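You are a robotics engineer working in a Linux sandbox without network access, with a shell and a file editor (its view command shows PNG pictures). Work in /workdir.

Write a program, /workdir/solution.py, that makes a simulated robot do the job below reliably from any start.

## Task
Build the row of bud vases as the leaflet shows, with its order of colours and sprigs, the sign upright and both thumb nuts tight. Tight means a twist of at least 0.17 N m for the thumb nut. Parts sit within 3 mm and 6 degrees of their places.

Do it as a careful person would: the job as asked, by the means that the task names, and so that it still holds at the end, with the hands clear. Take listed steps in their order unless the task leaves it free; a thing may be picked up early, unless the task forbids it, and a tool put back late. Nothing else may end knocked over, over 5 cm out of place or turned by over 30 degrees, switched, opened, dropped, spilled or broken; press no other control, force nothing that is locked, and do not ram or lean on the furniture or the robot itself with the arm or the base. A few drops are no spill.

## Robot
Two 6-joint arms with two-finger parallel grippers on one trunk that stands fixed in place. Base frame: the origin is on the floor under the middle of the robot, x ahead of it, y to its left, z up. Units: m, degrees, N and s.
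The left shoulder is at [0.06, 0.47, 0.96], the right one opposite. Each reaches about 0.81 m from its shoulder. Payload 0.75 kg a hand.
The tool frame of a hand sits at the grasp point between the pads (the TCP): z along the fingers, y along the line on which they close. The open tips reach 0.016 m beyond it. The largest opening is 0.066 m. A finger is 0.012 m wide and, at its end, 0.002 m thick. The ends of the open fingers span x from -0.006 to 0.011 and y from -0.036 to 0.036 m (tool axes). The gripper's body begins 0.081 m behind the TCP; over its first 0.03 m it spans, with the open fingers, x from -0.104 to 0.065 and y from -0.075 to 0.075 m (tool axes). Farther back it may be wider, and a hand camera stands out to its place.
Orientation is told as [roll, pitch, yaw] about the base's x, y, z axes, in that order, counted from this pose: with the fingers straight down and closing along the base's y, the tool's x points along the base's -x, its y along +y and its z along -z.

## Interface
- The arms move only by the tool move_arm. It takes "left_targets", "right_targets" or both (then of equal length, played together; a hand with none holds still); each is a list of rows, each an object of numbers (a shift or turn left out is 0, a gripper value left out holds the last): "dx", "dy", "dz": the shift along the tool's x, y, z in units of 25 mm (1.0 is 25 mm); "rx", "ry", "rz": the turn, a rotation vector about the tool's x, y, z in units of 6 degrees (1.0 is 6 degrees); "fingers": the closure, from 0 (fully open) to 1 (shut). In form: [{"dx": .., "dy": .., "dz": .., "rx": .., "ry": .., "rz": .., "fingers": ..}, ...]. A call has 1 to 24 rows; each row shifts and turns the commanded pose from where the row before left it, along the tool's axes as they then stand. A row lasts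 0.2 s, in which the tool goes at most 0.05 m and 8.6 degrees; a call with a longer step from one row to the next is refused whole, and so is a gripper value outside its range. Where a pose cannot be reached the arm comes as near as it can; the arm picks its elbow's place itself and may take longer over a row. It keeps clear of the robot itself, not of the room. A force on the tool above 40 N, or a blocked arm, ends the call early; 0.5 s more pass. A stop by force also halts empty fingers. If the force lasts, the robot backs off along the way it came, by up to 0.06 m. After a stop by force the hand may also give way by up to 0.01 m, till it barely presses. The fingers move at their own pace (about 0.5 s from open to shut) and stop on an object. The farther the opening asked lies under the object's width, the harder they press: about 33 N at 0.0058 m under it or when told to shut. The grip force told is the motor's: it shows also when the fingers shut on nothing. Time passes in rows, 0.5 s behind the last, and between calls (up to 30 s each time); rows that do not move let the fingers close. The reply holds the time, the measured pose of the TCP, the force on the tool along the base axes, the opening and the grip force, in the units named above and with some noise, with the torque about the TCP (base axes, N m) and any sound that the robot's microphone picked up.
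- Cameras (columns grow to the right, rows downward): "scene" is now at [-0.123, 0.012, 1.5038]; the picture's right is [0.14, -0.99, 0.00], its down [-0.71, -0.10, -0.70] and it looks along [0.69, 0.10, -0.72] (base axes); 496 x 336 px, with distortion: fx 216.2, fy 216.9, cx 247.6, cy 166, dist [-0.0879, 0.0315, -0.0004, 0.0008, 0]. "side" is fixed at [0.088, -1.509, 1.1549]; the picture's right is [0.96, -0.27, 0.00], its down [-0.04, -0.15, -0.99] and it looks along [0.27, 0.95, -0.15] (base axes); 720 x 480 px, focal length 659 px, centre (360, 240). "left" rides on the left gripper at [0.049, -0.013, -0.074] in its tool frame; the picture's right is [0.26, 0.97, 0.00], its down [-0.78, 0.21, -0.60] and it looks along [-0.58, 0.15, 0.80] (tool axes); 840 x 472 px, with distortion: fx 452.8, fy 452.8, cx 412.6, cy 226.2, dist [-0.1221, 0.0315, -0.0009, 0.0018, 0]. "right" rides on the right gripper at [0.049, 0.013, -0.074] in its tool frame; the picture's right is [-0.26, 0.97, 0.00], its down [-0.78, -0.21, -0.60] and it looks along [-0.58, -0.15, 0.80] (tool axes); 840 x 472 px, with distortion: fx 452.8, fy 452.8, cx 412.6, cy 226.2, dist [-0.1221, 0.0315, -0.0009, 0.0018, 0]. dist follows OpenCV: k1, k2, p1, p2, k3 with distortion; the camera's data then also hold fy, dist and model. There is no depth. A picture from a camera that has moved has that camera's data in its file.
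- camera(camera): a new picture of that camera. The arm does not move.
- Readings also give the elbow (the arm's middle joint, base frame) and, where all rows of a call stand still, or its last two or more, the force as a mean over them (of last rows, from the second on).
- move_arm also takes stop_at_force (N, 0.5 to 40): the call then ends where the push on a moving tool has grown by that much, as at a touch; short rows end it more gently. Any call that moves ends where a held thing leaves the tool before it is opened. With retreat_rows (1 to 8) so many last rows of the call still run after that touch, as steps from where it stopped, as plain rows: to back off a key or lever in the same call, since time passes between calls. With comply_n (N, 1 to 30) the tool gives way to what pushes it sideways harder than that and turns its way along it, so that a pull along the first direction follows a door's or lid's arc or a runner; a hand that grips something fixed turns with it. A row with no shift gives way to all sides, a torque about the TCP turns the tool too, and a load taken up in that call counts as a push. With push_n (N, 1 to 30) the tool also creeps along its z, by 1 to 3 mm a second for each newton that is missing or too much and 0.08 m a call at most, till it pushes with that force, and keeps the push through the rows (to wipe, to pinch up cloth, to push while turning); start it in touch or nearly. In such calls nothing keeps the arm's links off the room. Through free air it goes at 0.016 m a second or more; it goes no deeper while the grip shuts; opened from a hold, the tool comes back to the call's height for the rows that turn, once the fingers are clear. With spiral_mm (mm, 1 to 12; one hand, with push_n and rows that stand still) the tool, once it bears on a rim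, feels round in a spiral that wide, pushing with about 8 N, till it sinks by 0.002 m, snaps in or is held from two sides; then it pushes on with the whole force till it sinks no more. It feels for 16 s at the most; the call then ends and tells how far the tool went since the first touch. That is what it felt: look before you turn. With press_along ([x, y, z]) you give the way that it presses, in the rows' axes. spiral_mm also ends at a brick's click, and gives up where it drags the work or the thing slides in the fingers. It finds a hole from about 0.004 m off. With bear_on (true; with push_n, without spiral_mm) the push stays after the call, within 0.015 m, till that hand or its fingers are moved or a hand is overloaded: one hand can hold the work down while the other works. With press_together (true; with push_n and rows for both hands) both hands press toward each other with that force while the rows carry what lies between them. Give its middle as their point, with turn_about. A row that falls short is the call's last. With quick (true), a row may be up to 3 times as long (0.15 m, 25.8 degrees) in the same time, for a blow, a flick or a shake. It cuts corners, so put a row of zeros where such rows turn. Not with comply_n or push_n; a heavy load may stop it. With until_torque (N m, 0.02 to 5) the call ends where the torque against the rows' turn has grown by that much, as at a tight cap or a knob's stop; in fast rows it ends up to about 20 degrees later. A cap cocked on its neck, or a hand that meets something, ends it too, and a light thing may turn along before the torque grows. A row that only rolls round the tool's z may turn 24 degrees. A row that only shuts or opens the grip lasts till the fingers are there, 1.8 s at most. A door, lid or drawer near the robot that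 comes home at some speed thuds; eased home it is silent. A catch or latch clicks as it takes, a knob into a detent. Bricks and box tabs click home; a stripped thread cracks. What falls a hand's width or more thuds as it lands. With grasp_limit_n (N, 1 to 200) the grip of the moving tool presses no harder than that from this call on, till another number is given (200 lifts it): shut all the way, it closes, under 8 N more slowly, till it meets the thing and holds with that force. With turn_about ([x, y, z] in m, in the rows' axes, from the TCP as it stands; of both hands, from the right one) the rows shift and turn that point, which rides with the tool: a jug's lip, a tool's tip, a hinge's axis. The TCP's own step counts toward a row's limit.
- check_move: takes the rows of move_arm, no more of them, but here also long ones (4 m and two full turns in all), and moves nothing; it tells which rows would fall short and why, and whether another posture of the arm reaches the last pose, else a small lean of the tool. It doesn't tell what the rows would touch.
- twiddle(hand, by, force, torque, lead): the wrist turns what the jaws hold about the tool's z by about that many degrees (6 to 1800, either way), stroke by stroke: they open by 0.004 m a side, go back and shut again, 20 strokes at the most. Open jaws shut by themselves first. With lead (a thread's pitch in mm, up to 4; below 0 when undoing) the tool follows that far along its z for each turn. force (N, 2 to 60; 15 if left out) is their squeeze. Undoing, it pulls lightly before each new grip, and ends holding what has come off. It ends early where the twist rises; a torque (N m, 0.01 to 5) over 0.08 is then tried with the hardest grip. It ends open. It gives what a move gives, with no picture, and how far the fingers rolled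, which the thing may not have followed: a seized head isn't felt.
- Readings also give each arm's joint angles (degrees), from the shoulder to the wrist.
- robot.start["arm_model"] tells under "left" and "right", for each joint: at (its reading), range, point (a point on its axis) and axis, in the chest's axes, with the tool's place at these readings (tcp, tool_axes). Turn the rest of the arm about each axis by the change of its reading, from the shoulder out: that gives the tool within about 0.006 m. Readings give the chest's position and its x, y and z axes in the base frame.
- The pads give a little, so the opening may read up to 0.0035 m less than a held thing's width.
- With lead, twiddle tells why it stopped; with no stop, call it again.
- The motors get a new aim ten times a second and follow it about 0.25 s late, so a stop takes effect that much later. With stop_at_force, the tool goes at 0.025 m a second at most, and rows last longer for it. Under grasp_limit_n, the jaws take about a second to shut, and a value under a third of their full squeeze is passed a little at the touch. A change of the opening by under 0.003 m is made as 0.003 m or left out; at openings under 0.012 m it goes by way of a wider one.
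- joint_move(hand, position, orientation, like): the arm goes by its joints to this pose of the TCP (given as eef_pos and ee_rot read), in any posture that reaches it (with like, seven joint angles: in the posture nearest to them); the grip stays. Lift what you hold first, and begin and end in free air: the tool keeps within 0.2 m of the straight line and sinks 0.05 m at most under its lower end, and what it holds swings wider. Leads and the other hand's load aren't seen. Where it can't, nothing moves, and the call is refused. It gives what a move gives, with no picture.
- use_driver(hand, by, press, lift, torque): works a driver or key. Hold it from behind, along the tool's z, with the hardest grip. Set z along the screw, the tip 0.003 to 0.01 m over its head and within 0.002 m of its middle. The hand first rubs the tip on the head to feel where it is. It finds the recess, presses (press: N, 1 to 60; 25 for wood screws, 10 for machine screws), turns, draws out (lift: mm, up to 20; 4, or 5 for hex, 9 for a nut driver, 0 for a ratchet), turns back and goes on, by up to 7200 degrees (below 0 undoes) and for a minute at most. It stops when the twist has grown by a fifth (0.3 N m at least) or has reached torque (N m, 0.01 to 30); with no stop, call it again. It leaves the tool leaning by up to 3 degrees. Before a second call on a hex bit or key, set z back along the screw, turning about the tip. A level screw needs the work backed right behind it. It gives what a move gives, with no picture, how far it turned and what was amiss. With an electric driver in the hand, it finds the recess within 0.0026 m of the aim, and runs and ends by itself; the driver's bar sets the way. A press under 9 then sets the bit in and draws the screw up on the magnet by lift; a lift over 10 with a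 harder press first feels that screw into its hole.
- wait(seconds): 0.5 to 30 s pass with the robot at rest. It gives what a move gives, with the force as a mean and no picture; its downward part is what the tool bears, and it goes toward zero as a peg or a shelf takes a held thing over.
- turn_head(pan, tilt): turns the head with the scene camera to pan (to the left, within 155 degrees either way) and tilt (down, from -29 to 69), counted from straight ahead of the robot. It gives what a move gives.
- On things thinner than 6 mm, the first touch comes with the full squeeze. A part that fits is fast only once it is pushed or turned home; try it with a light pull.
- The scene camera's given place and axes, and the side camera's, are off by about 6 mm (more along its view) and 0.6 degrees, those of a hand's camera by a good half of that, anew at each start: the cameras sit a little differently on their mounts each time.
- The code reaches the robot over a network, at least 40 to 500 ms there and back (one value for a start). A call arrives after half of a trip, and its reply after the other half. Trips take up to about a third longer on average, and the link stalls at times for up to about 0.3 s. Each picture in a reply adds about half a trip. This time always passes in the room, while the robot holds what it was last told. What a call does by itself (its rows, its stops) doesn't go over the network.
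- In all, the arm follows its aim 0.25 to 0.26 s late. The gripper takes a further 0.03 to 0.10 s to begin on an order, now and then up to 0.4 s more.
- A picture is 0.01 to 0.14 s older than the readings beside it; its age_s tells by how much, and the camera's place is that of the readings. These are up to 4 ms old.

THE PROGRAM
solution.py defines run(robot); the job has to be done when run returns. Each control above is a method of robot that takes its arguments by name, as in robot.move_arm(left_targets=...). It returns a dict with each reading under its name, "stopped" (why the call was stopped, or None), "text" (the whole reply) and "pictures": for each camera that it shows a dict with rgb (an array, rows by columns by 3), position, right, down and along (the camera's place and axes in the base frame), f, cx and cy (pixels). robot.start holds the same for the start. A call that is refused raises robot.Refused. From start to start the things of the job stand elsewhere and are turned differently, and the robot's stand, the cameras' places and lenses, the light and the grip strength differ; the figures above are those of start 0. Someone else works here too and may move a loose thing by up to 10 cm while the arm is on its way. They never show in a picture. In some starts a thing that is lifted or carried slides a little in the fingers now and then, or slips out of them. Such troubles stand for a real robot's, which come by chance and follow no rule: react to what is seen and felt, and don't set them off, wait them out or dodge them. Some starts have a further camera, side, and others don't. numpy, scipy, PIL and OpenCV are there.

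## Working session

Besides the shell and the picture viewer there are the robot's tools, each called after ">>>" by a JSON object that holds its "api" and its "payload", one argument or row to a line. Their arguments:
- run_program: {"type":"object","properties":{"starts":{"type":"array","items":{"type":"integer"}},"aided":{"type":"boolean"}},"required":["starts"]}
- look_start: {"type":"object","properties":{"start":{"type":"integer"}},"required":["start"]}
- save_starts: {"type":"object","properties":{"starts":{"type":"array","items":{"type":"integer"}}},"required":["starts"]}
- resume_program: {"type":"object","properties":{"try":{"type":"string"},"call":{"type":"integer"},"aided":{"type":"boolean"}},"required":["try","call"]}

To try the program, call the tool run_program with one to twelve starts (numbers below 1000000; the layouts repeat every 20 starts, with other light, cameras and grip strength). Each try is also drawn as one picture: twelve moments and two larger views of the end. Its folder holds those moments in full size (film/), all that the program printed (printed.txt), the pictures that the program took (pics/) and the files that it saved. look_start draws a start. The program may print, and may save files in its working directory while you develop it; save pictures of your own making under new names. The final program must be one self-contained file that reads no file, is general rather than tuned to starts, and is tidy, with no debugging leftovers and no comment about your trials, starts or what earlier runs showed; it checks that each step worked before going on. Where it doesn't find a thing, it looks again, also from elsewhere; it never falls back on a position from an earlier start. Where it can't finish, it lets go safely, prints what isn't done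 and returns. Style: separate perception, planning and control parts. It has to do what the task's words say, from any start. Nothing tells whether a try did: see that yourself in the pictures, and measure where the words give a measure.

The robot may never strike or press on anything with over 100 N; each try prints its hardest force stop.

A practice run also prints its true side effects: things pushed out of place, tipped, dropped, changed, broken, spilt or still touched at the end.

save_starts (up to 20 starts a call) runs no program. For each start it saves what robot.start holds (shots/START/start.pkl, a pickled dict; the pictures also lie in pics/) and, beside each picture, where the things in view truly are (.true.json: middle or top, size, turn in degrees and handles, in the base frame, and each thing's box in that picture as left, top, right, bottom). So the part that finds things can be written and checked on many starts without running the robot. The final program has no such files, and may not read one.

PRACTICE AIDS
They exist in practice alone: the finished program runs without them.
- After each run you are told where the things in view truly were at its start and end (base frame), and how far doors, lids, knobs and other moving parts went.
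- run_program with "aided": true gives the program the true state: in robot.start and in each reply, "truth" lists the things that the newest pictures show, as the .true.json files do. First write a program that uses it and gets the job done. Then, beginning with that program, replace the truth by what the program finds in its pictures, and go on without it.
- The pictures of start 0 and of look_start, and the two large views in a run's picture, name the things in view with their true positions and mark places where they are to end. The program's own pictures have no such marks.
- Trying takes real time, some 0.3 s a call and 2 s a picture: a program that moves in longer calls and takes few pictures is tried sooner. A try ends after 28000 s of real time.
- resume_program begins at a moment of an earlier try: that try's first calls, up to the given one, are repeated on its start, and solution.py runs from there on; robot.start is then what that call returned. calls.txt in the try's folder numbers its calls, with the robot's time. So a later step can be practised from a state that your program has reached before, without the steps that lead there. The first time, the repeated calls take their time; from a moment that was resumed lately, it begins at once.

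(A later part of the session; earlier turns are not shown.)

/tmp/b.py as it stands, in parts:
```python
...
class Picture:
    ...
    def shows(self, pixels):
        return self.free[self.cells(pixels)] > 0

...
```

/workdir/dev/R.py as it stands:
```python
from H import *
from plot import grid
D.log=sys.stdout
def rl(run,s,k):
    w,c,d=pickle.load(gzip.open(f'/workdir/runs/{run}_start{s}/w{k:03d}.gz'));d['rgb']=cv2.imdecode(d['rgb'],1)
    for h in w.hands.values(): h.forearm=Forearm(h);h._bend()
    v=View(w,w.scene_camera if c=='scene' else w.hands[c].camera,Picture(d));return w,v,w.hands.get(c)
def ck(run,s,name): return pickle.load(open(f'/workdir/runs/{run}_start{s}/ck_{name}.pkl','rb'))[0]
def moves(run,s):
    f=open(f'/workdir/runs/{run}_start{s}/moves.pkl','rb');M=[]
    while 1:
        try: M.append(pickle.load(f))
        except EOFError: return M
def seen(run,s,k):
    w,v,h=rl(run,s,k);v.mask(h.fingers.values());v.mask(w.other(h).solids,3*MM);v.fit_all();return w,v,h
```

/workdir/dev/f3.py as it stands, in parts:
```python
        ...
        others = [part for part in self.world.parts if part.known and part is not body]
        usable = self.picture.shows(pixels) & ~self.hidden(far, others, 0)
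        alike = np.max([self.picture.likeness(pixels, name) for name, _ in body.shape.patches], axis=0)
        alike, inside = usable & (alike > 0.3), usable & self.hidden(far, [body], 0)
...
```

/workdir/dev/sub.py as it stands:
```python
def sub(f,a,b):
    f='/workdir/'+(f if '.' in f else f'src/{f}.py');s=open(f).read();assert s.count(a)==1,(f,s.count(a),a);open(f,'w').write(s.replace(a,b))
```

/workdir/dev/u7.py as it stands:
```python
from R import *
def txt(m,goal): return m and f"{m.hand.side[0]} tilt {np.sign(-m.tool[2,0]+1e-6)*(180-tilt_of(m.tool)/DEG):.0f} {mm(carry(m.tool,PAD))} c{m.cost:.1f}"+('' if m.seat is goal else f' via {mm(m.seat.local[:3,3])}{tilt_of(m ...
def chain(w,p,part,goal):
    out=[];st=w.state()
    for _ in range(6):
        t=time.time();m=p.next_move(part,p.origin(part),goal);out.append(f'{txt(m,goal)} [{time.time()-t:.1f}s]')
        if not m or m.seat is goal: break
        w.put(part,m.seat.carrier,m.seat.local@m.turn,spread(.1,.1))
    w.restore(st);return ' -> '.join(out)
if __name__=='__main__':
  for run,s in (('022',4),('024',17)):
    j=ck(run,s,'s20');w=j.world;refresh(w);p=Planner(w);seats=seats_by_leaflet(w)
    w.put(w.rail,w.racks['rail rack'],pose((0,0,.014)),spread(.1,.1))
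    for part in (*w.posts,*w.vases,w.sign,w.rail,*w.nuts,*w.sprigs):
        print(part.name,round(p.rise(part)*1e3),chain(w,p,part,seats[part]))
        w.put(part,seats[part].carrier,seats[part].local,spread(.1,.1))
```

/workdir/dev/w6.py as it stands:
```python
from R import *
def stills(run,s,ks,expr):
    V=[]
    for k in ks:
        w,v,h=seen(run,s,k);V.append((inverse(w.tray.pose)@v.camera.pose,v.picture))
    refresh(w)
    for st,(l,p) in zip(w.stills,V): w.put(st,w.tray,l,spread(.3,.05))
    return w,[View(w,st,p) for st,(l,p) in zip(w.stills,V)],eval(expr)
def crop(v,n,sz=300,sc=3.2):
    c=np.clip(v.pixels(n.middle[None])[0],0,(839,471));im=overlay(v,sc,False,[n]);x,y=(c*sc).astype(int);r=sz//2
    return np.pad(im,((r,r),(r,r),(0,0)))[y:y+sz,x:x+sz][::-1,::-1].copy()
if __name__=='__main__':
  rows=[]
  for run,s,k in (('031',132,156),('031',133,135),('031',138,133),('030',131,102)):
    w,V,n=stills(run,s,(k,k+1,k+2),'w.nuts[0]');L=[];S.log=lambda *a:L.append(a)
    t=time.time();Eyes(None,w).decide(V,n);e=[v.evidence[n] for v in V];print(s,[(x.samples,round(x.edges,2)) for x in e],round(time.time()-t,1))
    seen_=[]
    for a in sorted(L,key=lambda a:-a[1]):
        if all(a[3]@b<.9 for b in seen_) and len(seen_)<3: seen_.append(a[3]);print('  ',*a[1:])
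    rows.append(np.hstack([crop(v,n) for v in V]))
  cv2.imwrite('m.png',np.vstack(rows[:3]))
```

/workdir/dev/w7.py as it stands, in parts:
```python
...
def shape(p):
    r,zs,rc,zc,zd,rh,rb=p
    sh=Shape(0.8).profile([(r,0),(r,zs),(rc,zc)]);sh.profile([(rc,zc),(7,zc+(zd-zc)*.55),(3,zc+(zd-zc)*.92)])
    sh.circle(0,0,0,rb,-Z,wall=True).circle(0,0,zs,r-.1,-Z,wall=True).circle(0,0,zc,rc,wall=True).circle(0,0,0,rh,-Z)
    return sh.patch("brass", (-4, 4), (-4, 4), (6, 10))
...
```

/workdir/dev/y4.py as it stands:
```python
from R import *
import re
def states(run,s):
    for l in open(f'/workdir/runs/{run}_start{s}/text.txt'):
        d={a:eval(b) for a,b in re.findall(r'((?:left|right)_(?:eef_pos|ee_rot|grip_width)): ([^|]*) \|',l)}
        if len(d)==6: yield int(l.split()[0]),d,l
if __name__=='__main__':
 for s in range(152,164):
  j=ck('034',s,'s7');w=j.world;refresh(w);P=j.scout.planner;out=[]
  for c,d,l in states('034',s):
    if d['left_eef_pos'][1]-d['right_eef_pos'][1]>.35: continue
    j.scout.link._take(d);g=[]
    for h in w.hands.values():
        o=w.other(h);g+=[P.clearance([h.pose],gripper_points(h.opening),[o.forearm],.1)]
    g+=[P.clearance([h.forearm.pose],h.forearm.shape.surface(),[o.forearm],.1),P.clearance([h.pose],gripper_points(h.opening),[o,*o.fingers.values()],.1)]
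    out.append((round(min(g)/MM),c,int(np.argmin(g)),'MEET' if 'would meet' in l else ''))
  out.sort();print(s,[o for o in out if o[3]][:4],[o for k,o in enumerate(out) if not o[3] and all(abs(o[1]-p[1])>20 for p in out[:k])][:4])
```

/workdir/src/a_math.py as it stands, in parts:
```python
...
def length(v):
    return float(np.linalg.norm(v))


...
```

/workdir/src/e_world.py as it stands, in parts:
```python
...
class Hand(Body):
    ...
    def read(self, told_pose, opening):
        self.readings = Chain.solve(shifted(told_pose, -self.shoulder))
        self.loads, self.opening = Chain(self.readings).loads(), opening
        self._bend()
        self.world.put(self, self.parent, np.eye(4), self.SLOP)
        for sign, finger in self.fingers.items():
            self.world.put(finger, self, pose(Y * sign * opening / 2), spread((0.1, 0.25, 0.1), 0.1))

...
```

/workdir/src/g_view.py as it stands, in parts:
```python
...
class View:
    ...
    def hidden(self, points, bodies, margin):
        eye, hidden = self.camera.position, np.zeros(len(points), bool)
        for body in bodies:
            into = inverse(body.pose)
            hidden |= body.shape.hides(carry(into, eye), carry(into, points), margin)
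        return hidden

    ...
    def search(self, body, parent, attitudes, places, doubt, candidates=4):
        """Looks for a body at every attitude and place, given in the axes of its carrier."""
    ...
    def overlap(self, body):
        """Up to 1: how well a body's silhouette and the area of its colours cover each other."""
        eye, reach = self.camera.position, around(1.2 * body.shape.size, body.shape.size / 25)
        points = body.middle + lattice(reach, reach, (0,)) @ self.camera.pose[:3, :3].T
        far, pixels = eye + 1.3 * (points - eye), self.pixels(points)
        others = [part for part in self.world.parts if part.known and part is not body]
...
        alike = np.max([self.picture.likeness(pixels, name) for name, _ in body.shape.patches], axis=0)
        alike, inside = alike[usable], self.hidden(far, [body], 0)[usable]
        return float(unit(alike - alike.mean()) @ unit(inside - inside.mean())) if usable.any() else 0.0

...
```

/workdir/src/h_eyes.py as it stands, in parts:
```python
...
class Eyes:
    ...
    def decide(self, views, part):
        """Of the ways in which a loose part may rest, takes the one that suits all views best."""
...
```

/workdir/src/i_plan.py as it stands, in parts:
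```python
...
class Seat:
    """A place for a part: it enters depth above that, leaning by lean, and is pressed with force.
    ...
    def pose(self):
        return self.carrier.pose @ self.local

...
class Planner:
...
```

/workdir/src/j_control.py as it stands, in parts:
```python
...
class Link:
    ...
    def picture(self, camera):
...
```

View /workdir/dev/m.png

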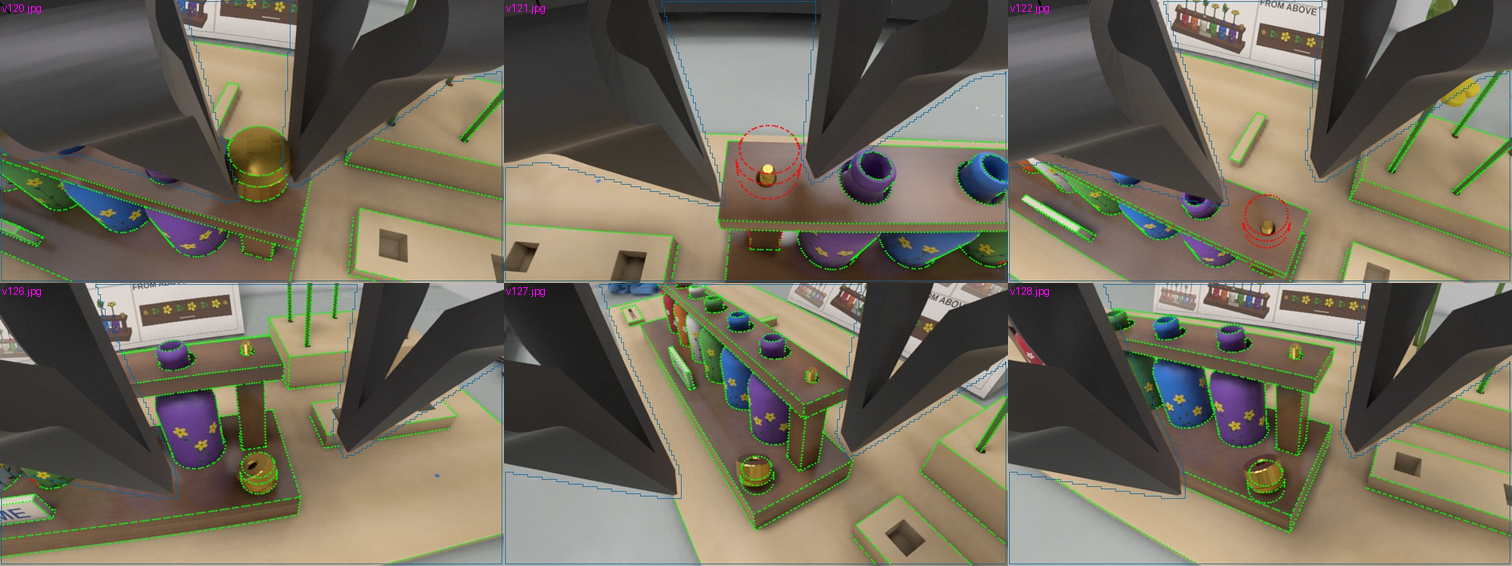

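```bash
cd /workdir/dev; python3 - <<'E'
from sub import sub
sub('g_view','''        usable = self.picture.shows(pixels) & ~self.hidden(far, others, 0)
''','''        usable = self.picture.shows(pixels) & ~self.hidden(points, others, 0)
        usable &= ~self.hidden(far, [part for part in others if part is not self.world.base], 0)
''')
E
cat > y9.py <<'E'
from w6 import *
w,V,n=stills('035',174,(126,127,128),'w.nuts[1]');L=[];S.log=lambda *a:L.append(a)
Eyes(None,w).decide(V,n);print([(v.evidence[n].samples,round(v.evidence[n].edges,2)) for v in V],mm(w.base.at(0,0,24)[:3,3]))
for a in sorted(L,key=lambda a:-a[1])[:8]: print(*a[1:])
r1=np.hstack([crop(v,n,400,4.5) for v in V]);n.shape.creases=n.shape.creases[:1];n.shape.turned=n.shape.turned[:1]
cv2.imwrite('m.png',np.vstack([r1,np.hstack([crop(v,n,400,4.5) for v in V])]))
E
python3 y9.py
```

```text
[(124, 0.48), (111, 0.47), (124, 0.47)] (460.0 19.8 771.8)
0.78 (429.5 -155.2 781.4) [ 0.05 -0.08 -1.  ] [0.71 0.45 0.52]
0.76 (430.2 -154.7 779.7) [ 0. -0. -1.] [0.73 0.46 0.53]
0.76 (430.2 -154.7 779.7) [ 0. -0. -1.] [0.73 0.46 0.53]
0.74 (431.8 -156.2 783.2) [ 0.72 -0.7   0.  ] [0.71 0.47 0.5 ]
0.72 (427.9 -153.6 783.2) [-0.74  0.67  0.  ] [0.73 0.48 0.55]
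0.71 (431.7 -156.3 783.2) [ 0.68 -0.73  0.  ] [0.71 0.48 0.49]
0.69 (427.2 -156.4 780.9) [0.04 0.01 1.  ] [0.55 0.41 0.51]
0.69 (429.9 -154.1 783.2) [-0.72  0.7   0.  ] [0.71 0.42 0.5 ]
```

View /workdir/dev/m.png

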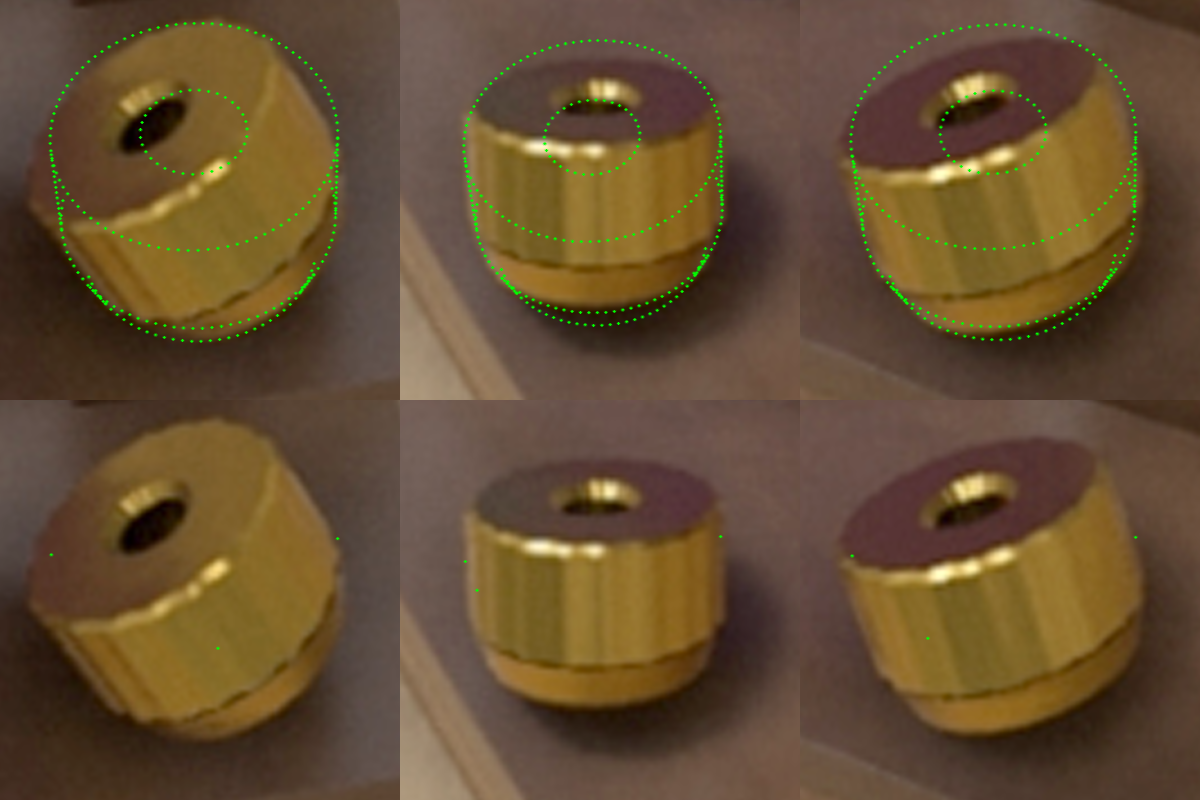

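```bash
cd /workdir/dev && python3 - <<'E'
from sub import sub
sub('d_kit','''((0, 9.3, (0,)), (180, 8, (0,)), (90, 11.5, range(0, 360, 15))),''','''((0, 9.3, (0,)), (90, 11.8, range(0, 360, 15)), (150, 10.9, range(0, 360, 20)),
            (180, 9.3, (0,))),''')
sub('i_plan','''        stops = [], []
        for pitch, height, _ in RESTS[part.kind]:
            ys = self.STOPOVER_YS[:3] if pitch else self.STOPOVER_YS
            for turn in range(0, 360, 30) if pitch % 180 else (0,):
''','''        stops = [], []
        heights = {pitch: height for pitch, height, _ in reversed(RESTS[part.kind]) if pitch <= 90}
        for pitch, height in heights.items():
            ys = self.STOPOVER_YS[:3] if pitch else self.STOPOVER_YS
            for turn in range(0, 360, 30) if pitch else (0,):
''')
E
cat >> y9.py <<'E'
from u7 import chain
p=Planner(w);print(chain(w,p,n,Seat(w.posts[1],pose(Z*.0985),1.5,2)))
E
python3 y9.py | cut -c1-400
cat > z1.py <<'E'
from y4 import *
for run in ('030','034','035'):
  for d in sorted(glob.glob(f'/workdir/runs/{run}_start*')):
    s=d.split('start')[-1];L=open(d+'/log.txt').read().split('\n');St={c:(x,l) for c,x,l in states(run,s)};txt=''
    for i,l in enumerate(L):
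        if l.startswith('   on stud'):
            m=[re.match(r'  v\d+ #(\d+) (.)',x) for x in L[i-5:i]];m=[x for x in m if x][-1];c=int(m[1]);side='left' if m[2]=='l' else 'right'
            P=[];k=c+1
            while St[k][0][side+'_grip_width']<.03: P.append(St[k][0][side+'_eef_pos']+[eval(re.search(side+r'_joint angles: ([^|]*)',St[k][1])[1])[-1]]);k+=1
            P=np.array(P);j=np.flatnonzero(np.abs(P[:,3]-P[0,3])<10)[-1];dd=(P[-1]-P[j])[:3]/MM
            txt+=f" | {side[0]} {L[i-1][6:]}{l[11:]} lat {length(dd[:2]):.1f} dz {dd[2]:.1f}"
    print(s,txt)
E
python3 z1.py
```

```text
[(115, 0.74), (94, 0.79), (107, 0.79)] (460.0 19.8 771.8)
1.07 (428.9 -155.6 782.6) [-0.28 -0.41 -0.87] [0.71 0.51 0.58]
1.07 (428.9 -155.6 782.6) [-0.27 -0.42 -0.87] [0.7  0.51 0.58]
1.07 (428.9 -155.5 782.6) [-0.29 -0.41 -0.87] [0.71 0.51 0.58]
1.07 (428.9 -155.6 782.6) [-0.27 -0.42 -0.87] [0.7  0.51 0.58]
1.06 (428.9 -155.6 782.6) [-0.26 -0.43 -0.87] [0.7  0.52 0.57]
1.06 (428.7 -155.8 783.0) [-0.28 -0.43 -0.86] [0.7  0.51 0.58]
0.82 (430.0 -154.6 782.6) [ 0.47  0.16 -0.87] [0.71 0.49 0.56]
0.79 (429.3 -154.9 782.6) [ 0.25  0.43 -0.87] [0.71 0.52 0.56]
r tilt -130 (0.0 0.0 4.0) c23.8 via (-202.5 -258.1 5.8)90 [32.6s] -> r tilt 50 (-0.0 0.0 12.0) c12.5 via (-204.1 -60.0 -6.0)0 [12.3s] -> r tilt 0 (0.5 -1.9 9.5) c1.7 [0.5s]
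120 
121  | l (0.6 2.2)(1.0 0.8) lat 1.6 dz -0.2 | r (0.6 0.4)(0.4 1.4) lat 2.1 dz -0.4
122  | l (0.7 1.2)(0.9 1.2) lat 3.4 dz -0.6 | r (0.6 0.5)(0.2 0.5) lat 3.0 dz -0.5
123  | l (0.9 0.2)(0.9 0.2) lat 2.0 dz 0.0 | r (0.7 0.2)(0.7 1.1) lat 2.8 dz -0.5
124  | l (1.2 0.9)(1.2 0.3) lat 4.2 dz 1.9 | r (0.4 0.6)(0.6 0.9) lat 1.7 dz -0.9
125  | l (0.8 0.4)(1.1 0.8) lat 2.3 dz -0.4 | r (0.4 0.8)(0.5 1.3) lat 1.9 dz -1.3
126 
127  | l (0.7 0.7)(0.6 1.0) lat 2.2 dz -0.2 | r (0.6 0.7)(0.5 1.2) lat 1.0 dz -0.6
128  | l (0.7 1.5)(0.4 0.4) lat 1.6 dz 0.0 | r (0.8 0.4)(0.4 1.4) lat 2.2 dz -0.7
129  | l (0.5 1.5)(0.8 0.3) lat 1.8 dz -0.4 | r (0.3 0.8)(0.5 0.7) lat 2.7 dz -0.8
130  | l (0.1 1.1)(0.3 1.0) lat 2.4 dz -0.1 | r (0.3 1.0)(0.4 0.5) lat 2.9 dz -0.8
131 
152  | l (0.5 2.1)(0.5 1.1) lat 2.4 dz 0.2 | r (0.2 0.7)(0.3 0.3) lat 2.1 dz -0.4
153  | l (0.8 1.2)(0.5 0.4) lat 1.9 dz 0.3 | r (0.2 0.5)(-0.0 1.5) lat 1.8 dz -1.3
154  | l (0.7 2.5)(0.2 0.5) lat 2.4 dz 0.8 | r (0.3 0.4)(0.5 0.9) lat 1.3 dz -1.0
155  | l (0.2 2.0)(0.3 0.9) lat 1.2 dz 0.1 | r (0.5 0.2)(0.3 0.3) lat 2.7 dz -0.4
156  | l (0.8 0.1)(0.8 0.5) lat 3.0 dz 0.9 | r (0.3 0.4)(0.5 0.5) lat 1.1 dz -0.5
157  | l (0.6 1.1)(0.5 0.8) lat 3.5 dz 0.2 | r (0.3 0.3)(-0.1 1.3) lat 1.9 dz -0.4
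158  | l (0.4 1.2)(0.5 0.3) lat 2.8 dz -0.1 | r (-0.1 1.2)(-0.1 0.8) lat 2.3 dz -1.5
159  | l (0.7 2.7)(0.5 0.9) lat 4.1 dz 0.3 | r (1.1 2.1)(0.5 0.9) lat 1.9 dz -1.1
160  | l (0.8 1.4)(1.2 0.6) lat 2.5 dz -0.5 | r (0.3 1.1)(0.6 0.9) lat 1.6 dz -0.6
161  | l (0.5 1.2)(0.4 0.8) lat 3.8 dz 0.6 | r (0.2 0.9)(0.2 1.1) lat 2.4 dz -0.3
162  | l (0.2 1.4)(0.3 0.2) lat 3.1 dz -0.1 | r (0.2 0.8)(0.4 0.9) lat 2.7 dz -0.7
163  | l (1.0 0.4)(0.6 0.7) lat 1.4 dz 1.6 | r (0.1 1.0)(0.4 1.2) lat 2.8 dz -0.8
164  | l (0.9 0.5)(0.9 0.4) lat 1.7 dz 0.4 | r (0.5 0.5)(0.3 0.1) lat 2.0 dz -0.8
165  | l (0.4 0.5)(0.7 1.2) lat 2.5 dz -0.4 | r (0.5 0.4)(0.2 1.2) lat 2.2 dz -0.4
166  | l (0.8 0.8)(0.9 0.1) lat 2.5 dz 0.0 | r (0.8 0.1)(0.7 0.6) lat 1.9 dz -0.7
167  | l (0.7 1.2)(0.8 0.4) lat 2.8 dz -0.1 | r (0.5 0.3)(0.5 0.9) lat 1.7 dz -1.0
168  | l (0.4 0.8)(-0.2 0.6) lat 2.2 dz 0.4 | r (0.0 2.5)(-0.1 1.4) lat 0.7 dz -0.9
169  | l (0.5 1.0)(0.5 0.6) lat 2.7 dz 0.5 | r (0.2 0.6)(0.3 1.1) lat 1.8 dz -0.8
170  | l (0.6 0.2)(0.6 0.6) lat 1.1 dz 0.1 | r (0.0 0.8)(0.3 0.5) lat 2.3 dz -1.2
171  | l (0.2 1.6)(0.6 0.5) lat 3.3 dz 0.2 | r (0.9 1.1)(1.1 0.6) lat 2.2 dz -0.7
172  | l (0.5 0.6)(0.7 1.6) lat 3.2 dz 0.2 | r (0.2 1.1)(0.4 0.6) lat 2.1 dz -0.5
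173  | l (0.6 1.5)(0.7 1.0) lat 3.0 dz 0.5 | r (-0.1 0.6)(-0.3 0.4) lat 2.4 dz -0.5
174  | l (0.2 1.4)(0.0 1.0) lat 2.5 dz 0.2 | r (1.1 2.1)(1.1 0.5) lat 3.5 dz 0.0
175  | l (0.1 1.6)(0.1 0.6) lat 2.4 dz -0.2 | r (0.4 0.7)(0.3 0.9) lat 3.3 dz -0.6
```

```bash
cd /workdir; ls; wc -l src/*
```

```text
dev
pics
runs
shots
solution.py
src
start0
   113 src/a_math.py
   151 src/b_shape.py
   102 src/c_kinematics.py
   133 src/d_kit.py
   235 src/e_world.py
   106 src/f_picture.py
   310 src/g_view.py
    97 src/h_eyes.py
   369 src/i_plan.py
   208 src/j_control.py
   134 src/k_scout.py
   262 src/l_handler.py
   108 src/m_nuts.py
    85 src/n_job.py
  2413 total
```

```bash
cd /workdir; cat src/m_nuts.py src/n_job.py; cat dev/build.py dev/full.py
```

```text
# =====================================================================================
# Skills: running a thumb nut down its stud
# =====================================================================================

class NutTurner:
    SWING = 165 * DEG  # of the wrist, to either side
    OPENING = HANDLING["nut"].openings[0] * MM
    SEATED = 2.8 * MM  # the most that the camera may see between a seated nut and the rail
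    # In N m, all above the 0.17 that count as tight. The fingers may slip before the first ones.
    TWISTS = (0.26, 0.26, 0.24, 0.24, 0.22, 0.22, 0.2, 0.2, 0.18, 0.18)

    def __init__(self, handler, nut, home):
        self.handler, self.scout, self.world = handler, handler.scout, handler.world
        self.nut, self.post, self.home = nut, home.carrier, home
        self.stud = Seat(self.post, shifted(home.local, Z * NUT_TRAVEL * MM), 1.5, 2, binds=True)
        self.arm, self.drags = None, []

    def start(self):
        """Sets the nut on the stud and gives it the first few turns."""
        if self.nut.parent is self.post:
            self._approach()
        else:
            self.handler.bring(self.nut, self.stud)
            self.arm = self.scout.use(self.nut.parent)
            self.handler.wiggle(self.nut, 0, 1.3 * MM, 2)
            log("   on stud", mm(self.stud.misses(self.nut)))
            self._run_down()
            self.handler.let_go(self.nut)
        for _ in range(3):
            self._stroke(-self.SWING, self._run_down)
        if self._withdraw() > NUT_TRAVEL * MM - MM:
            raise Setback("the nut has not taken the thread")

    def tighten(self):
        self._approach()
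        twist = 0
        if any(self._stroke(-self.SWING, self._run_down) and self._gap() < self.SEATED for _ in range(9)):
            twist = next((twist for twist, start in zip(self.TWISTS, itertools.cycle((-10, -25, 5)))
                          if self._stroke(start * DEG, partial(self._twist_to, twist))), 0)
        gap = self._withdraw()
        if not twist or gap > self.SEATED:
            raise Setback(f"the nut is not tight, and is seen {gap / MM:.1f} mm above the rail")
        print(f"a nut is tight: it took {twist} N m")

    def _approach(self):
        hand = self.scout.nearest_hand(self.nut.position)
        self.arm, outward = self.scout.arms[hand], self.nut.position - hand.shoulder
        heading = np.arctan2(outward[1], outward[0])
        self.arm.travel(backed(self._tool(heading), APPROACH), opening=self.OPENING)
        self.scout.require(self._look(), self.nut)
        self.arm.slide(self._tool(heading))

    def _withdraw(self):
        """Leaves the nut, and tells how far it is from its home."""
        hand = self.arm.hand
        self.arm.roll(-hand.readings[5], 23.5 * DEG)
        self._look()
        self.arm.slide(backed(hand.pose, APPROACH))
        self.scout.require(self.scout.eyes.look(hand), self.nut)
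        log("   gap", mm(self.home.misses(self.nut)))
        return self._gap()

    def _gap(self):
        return self.home.misses(self.nut)[0]

    def _tool(self, heading):
        foot = self.nut.middle - self.nut.shape.middle
        return level_pose(*foot, heading) @ HANDLING["nut"].holds[0].tool

    def _look(self):
        world = self.world
        world.unsettle(self.nut, spread((0.1, 0.1, 1), 0))
        world.unsettle(self.post, spread((0.3, 0.3, 0), 0.3))
        world.unsettle(world.rail, sliding(1, 0.3))
        world.unsettle(world.base, sliding(0.5, 0.1))
        return self.scout.eyes.track(self.arm.hand)

    def _stroke(self, start, turn):
        """Takes a new grip with the wrist at start, makes a turn, and tells what that found."""
        arm, hand, handling = self.arm, self.arm.hand, HANDLING["nut"]
        arm.roll(start - hand.readings[5], 23.5 * DEG)
        self.scout.require(self._look())
        arm.settle(self._tool(yaw_of(hand.pose) + np.pi), 0.8 * MM)
        arm.set_fingers(0, handling.force)
        log("   stroke", mm(self.home.misses(self.nut)), mm(carry(inverse(hand.pose), self.nut.position)), hand.opening, "rail", d6(difference(self.world.rail.local, np.eye(4))))
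        try:
            if abs(hand.opening / MM - handling.width + 1) > 3.5:
                raise Setback("the fingers did not close on the nut")
            return turn()
        finally:
            arm.set_fingers(self.OPENING)

    def _run_down(self):
        """Turns slowly to the end of the wrist's swing; tells whether the nut came to its seat."""
        while (rest := self.SWING - self.arm.hand.readings[5]) > 10 * DEG:
            if self.arm.roll(min(rest, 112 * DEG), 4.8 * DEG, 0.1) or self.arm.twist > 0.3:
                return True
            self.drags.append(self.arm.twist)
        return False

    def _twist_to(self, twist):
        """A short turn, as slipping fingers walk off the nut; tells whether the twist was reached."""
        reached = self.arm.roll(13 * DEG, 2 * DEG, twist)
        self.arm.roll(5 * DEG, 3 * DEG)
        # The wrist's friction is what it read while the nut ran free, and grows with the load.
        least = (self.arm.twist - np.median([*self.drags, 0.2]) - 0.03) / 1.25
        log("      twists", twist, reached, round(self.arm.twist, 2), round(least, 2), self.arm.hand.opening)
        return least > twist or (reached and self.arm.twist > twist)
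# =====================================================================================
# The job
# =====================================================================================

class Job:
    ATTEMPTS = 9

    def __init__(self, robot):
        self.world = world = World()
        link, planner = Link(robot, world), Planner(world)
        arms = {hand: Arm(link, planner, hand) for hand in world.hands.values()}
        self.scout = Scout(link, world, planner, arms)
        self.handler = Handler(self.scout)
        self.seats = seats_by_leaflet(world)
        self.steps = list(self._steps())

    def run(self):
        try:
            while self.steps and self._carry_out(*self.steps[0]):
                del self.steps[0]
                checkpoint(f"s{len(self.steps)}")
        finally:
            self._stand_clear()
            print("NOT DONE: " + "; ".join(text for text, _ in self.steps) if self.steps else "done")

    def _steps(self):
        """The leaflet's steps in their order, each with a text and an action."""
        world = self.world

        def placing(*parts):
            for k, part in enumerate(parts):
                yield f"place the {part.name}", partial(self._place, parts[:k + 1])

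        left, right = (NutTurner(self.handler, nut, self.seats[nut]) for nut in world.nuts)
        yield "find the kit", self.scout.survey
        yield from placing(*world.posts, *world.vases, world.sign, world.rail)
        yield "start the left nut", left.start
        yield "start the right nut", right.start
        yield "tighten the right nut", right.tighten
        yield "tighten the left nut", left.tighten
        yield from placing(*world.sprigs)
        yield "check the whole", self._inspect

    def _carry_out(self, text, action):
        self.scout.cleared.clear()
        for attempt in range(self.ATTEMPTS):
            try:
                if attempt:
                    self.handler.recover()
                if self.world.tray.located:
                    self.scout.find_lost()
                action()
                return True
            except Setback as setback:
                print(f"{text}: {setback}")
                log("SETBACK", text, setback, D.calls)
                checkpoint(f"x{D.calls}")
        return False

    def _place(self, parts):
        """Places those of the parts that are not, or no longer, in their seats."""
        for part in parts:
            self.handler.place(part, self.seats[part])

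    def _inspect(self):
        for y in (90, -90):
            target = self.world.base.at(0, y, 80)[:3, 3]
            self.scout.require(self.scout.view(self.scout.nearest_hand(target), target, 0.3, 0, 15))
        log("final", *[f"{part.kind}{mm(seat.misses(part))}" for part, seat in self.seats.items()])
        astray = [part for part, seat in self.seats.items() if not seat.holds(part)]
        self._place([part for part in astray if part.kind in ("sign", "sprig")])
        if astray:
            raise Setback("out of place: " + ", ".join(part.name for part in astray))

    def _stand_clear(self):
        emptying = [self.handler.recover, self.handler.put_back] * 3
        for action in emptying + [partial(self.scout.park, hand) for hand in self.scout.arms]:
            try:
                action()
            except Setback as setback:
                print(f"standing clear: {setback}")


def run(robot):
    Job(robot).run()
"""concatenates src into one file without the dev lines"""
import glob,re,sys
t='\n\n\n'.join(open(f).read().strip('\n') for f in sorted(glob.glob('/workdir/src/*.py')))+'\n'
t=re.sub(r'^ *(log|checkpoint)\(.*\n','',t,flags=re.M)
compile(t,'s','exec');open(sys.argv[1] if len(sys.argv)>1 else '/workdir/solution.py','w').write(t);print(t.count('\n'),'lines')
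import sys; sys.path.insert(0,'/workdir/dev')
from H import *
def run(robot): main(robot,lambda j:j.run())
```

```bash
cd /workdir; python3 dev/build.py; grep -n "D\.\|log(\|checkpoint\|mm(\|d6(" solution.py | head; cat src/j_control.py
```

```text
2398 lines
760:        self.tones = np.log(self.smooth + 12)
# =====================================================================================
# Control: the link to the robot, and moves of its soft arms
# =====================================================================================

class Setback(Exception):
    """A step did not work out; the text says what was seen or felt."""


class Link:
    """Passes calls to the robot and keeps the world model's hands in step with the replies."""

    def __init__(self, robot, world):
        self.robot, self.world, self.readings, self.arms = robot, world, {}, []
        self._take(robot.start)
        self.mounts = {}
        for side in SIDES:
            picture = Picture(self.robot.camera(camera=side)["pictures"][side])
            self.mounts[side] = inverse(self.told_pose(side)) @ picture.told_pose

    def call(self, name, **arguments):
        try:
            return self._take(getattr(self.robot, name)(**arguments))
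        except self.robot.Refused as refusal:
            raise Setback(f"{name} was refused: {refusal}") from refusal

    def picture(self, camera):
        picture = Picture(self.robot.camera(camera=camera)["pictures"][camera])
        if camera in SIDES:
            hand = self.world.hands[camera]
            hand.read(picture.told_pose @ inverse(self.mounts[camera]), hand.opening)
        else:
            self.world.head.local = picture.told_pose
        return picture

    def told_pose(self, side):
        turn = Rotation.from_euler("xyz", self.readings[f"{side}_ee_rot"], degrees=True)
        return pose(self.readings[f"{side}_eef_pos"], turn.as_matrix() @ FINGERS_DOWN)

    def _take(self, reply):
        self.readings.update({key: value for key, value in reply.items() if key != "pictures"})
        for side, hand in self.world.hands.items():
            hand.read(self.told_pose(side), self.readings[f"{side}_grip_width"])
        return reply


class Lead:
    """How far each joint must be aimed past its goal against sag and friction, learnt as it moves."""

    # Degrees for each joint: fixed, for a N m of load, for the way it moves, and for both together.
    USUAL = np.array([[0, 0, 0.28, 0], [0, -0.13, 0.2, 0.06], [0, -0.14, 0.38, 0],
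                      [0, -0.3, 0.12, 0], [0, -0.5, 0.12, 0], [0, 0, 0.28, 0]])
    DOUBT = np.array([[0.05, 0, 0.06, 0], [0.15, 0.02, 0.1, 0.01], [0.15, 0.03, 0.1, 0.01],
                      [0.05, 0.2, 0.05, 0.1], [0.05, 0.2, 0.05, 0.1], [0.1, 0, 0.1, 0]])

    def __init__(self):
        self.weights = self.USUAL.copy()
        self.covariances = np.array([np.diag(row ** 2) for row in self.DOUBT])

    def predict(self, loads, senses):
        return (self.weights * self._terms(loads, senses)).sum(1) * DEG

    def learn(self, loads, senses, misses, noise):
        self.loosen(0.03)
        for k in np.flatnonzero(senses):
            terms = self._terms(loads, senses)[k]
            share = self.covariances[k] @ terms
            gain = share / (terms @ share + noise ** 2)
            self.weights[k] += gain * np.clip(misses[k] / DEG, -0.8, 0.8)
            self.covariances[k] -= np.outer(gain, share)

    def loosen(self, degrees):
        self.covariances[:, 0, 0] += degrees ** 2

    @staticmethod
    def _terms(loads, senses):
        return np.c_[np.ones(6), loads, senses, senses * np.abs(loads)]


class Arm:
    STIFFNESS = np.array([43, 265, 227, 78, 60, 10.4])  # N m for a radian
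    ROW_UNITS = spread(25, 6)
    ROW_GRAIN = spread(0.1, 0.1)
    ROW_KEYS = ("dx", "dy", "dz", "rx", "ry", "rz")
    ROWS_A_CALL = 24

    def __init__(self, link, planner, hand):
        self.link, self.planner, self.hand, self.side = link, planner, hand, hand.side
        self.aim, self.aim_known = link.told_pose(self.side), False
        self.lead = Lead()
        link.arms.append(self)

    @property
    def angles(self):
        return self.hand.chain.angles

    @property
    def squeeze(self):
        return self.link.readings[f"{self.side}_grasp_force"]

    @property
    def twist(self):
        """The torque with which the wrist turns forward, its own friction included."""
        return -float(self.link.readings[f"{self.side}_wrist_torque"] @ self.hand.pose[:3, 2])

    def travel(self, goal, margin=0.02, opening=None):
        if not self.aim_known:
            self.take_aim()
        path = None if goal is None else self.planner.route(self.hand, goal, margin)
        if path is None:
            raise Setback(f"the {self.side} hand has no clear way")
        self.follow(path, opening)
        if length(goal[:3, 3] - self.hand.position) > 0.025:
            self.forget_aim()
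            raise Setback(f"the {self.side} hand did not get where it was sent")

    def slide(self, goal, step=0.01, **options):
        self.follow(self.planner.straight(self.hand, self.hand.pose, goal, step), **options)

    def settle(self, goal, tolerance, points=(PAD,), tries=6):
        """Nudges the hand till points given in its axes are within tolerance of their places."""
        far_misses = 0
        for _ in range(tries):
            misses = carry(goal, points) - carry(self.hand.pose, points)
            if np.linalg.norm(misses * (1, 1, 0.6), axis=1).max() < tolerance:
                return
            self.slide(goal)
            far_misses = far_misses + 1 if length(goal[:3, 3] - self.hand.position) > 4 * MM else 0
            if far_misses == 3:
                raise Setback(f"something holds the {self.side} hand up")

    def follow(self, path, opening=None, push=None):
        """Drives through true joint angles; push, a force on the work, marks a move in touch."""
        aims, last, senses = [], self.angles, np.zeros(6)
        for angles in path:
            steps = angles - last
            moved = np.abs(steps) > 0.04 * DEG
            senses, last = np.where(moved, np.sign(steps), senses), np.where(moved, angles, last)
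            aims.append(self._aim_for(angles, senses, push))
        self._send(aims + aims[-1:], opening, len(aims) // 2)
        if push is None:
            noise = 0.13 + 0.05 * np.abs(steps).max() / DEG
            self.lead.learn(self.hand.loads, senses, path[-1] - self.angles, noise)

    def roll(self, angle, pace, torque=None):
        """Turns the wrist alone, by at most pace a row; tells whether the torque ended the turn."""
        options = {} if torque is None else {"until_torque": torque}
        count = int(abs(angle) / pace) + 1
        step = round(angle / count / DEG, 1) * DEG
        rows = [{"rz": step / self.ROW_UNITS[5]}] * count
        self.aim = self.aim @ level_pose(0, 0, 0, step * count)
        return self._play(rows, **options)

    def press(self, force):
        self.slide(shifted(self.hand.pose, -Z * 0.5 * MM), push=-Z * force)

    def set_fingers(self, opening, force=None):
        """First aims so that the hand stays where it is and presses on nothing."""
        options = {} if force is None else {"grasp_limit_n": force}
        self._send([self._aim_for(self.angles)] * (4 if force is None else 7), opening, 2, **options)

    def take_aim(self):
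        """Rows count on from the robot's own aim, which only a move to a named pose tells."""
        aim = self._aim_for(self.angles)
        turn = Rotation.from_matrix(aim[:3, :3] @ FINGERS_DOWN).as_euler("xyz", degrees=True)
        self.link.call("joint_move", hand=self.side, position=aim[:3, 3].tolist(),
                       orientation=turn.tolist(), like=self.link.readings[f"{self.side}_joint angles"])
        self.aim, self.aim_known = aim, True

    def forget_aim(self):
        self.aim, self.aim_known = self._aim_for(self.angles), False

    def _aim_for(self, angles, senses=np.zeros(6), push=None):
        chain = Chain(angles)
        loads = Chain(angles - self.hand.errors[:6]).loads()
        lead = self.lead.predict(loads, senses)
        if push is not None:
            lead += push @ chain.jacobian(carry(chain.tool, PAD))[:3] / self.STIFFNESS
        return shifted(Chain(angles - self.hand.misreading(loads) + lead).tool, self.hand.shoulder)

    def _send(self, aims, opening=None, opening_row=0, **options):
        rows = []
        for aim in aims:
            start, gap = self.aim, difference(aim, self.aim)
            count = int(max(length(gap[:3]) / 0.048, length(gap[3:]) / (8.2 * DEG))) + 1
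            for k in range(count):
                step = difference(inverse(self.aim) @ blend(start, aim, (k + 1) / count), np.eye(4))
                step = np.rint(step / self.ROW_GRAIN) * self.ROW_GRAIN
                rows.append(dict(zip(self.ROW_KEYS, (step / self.ROW_UNITS).round(7).tolist())))
                self.aim = self.aim @ displaced(np.eye(4), step)
        if opening is not None:
            rows[opening_row]["fingers"] = float(np.clip(1 - opening / FULL_OPENING, 0, 1))
        for first in range(0, len(rows), self.ROWS_A_CALL):
            self._play(rows[first:first + self.ROWS_A_CALL], **options)

    def _play(self, rows, **options):
        """Tells whether the torque asked for ended the rows; any other stop is a setback."""
        reply = self.link.call("move_arm", **{f"{self.side}_targets": rows}, **options)
        stopped = reply["stopped"]
        if not stopped and "out of reach" in reply["text"]:
            stopped = f"the {self.side} arm fell short"
        if stopped:
            for arm in self.link.arms:
                arm.forget_aim()
            if "torque grew" not in stopped:
                raise Setback(stopped.split(";")[0])
        return bool(stopped)
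```

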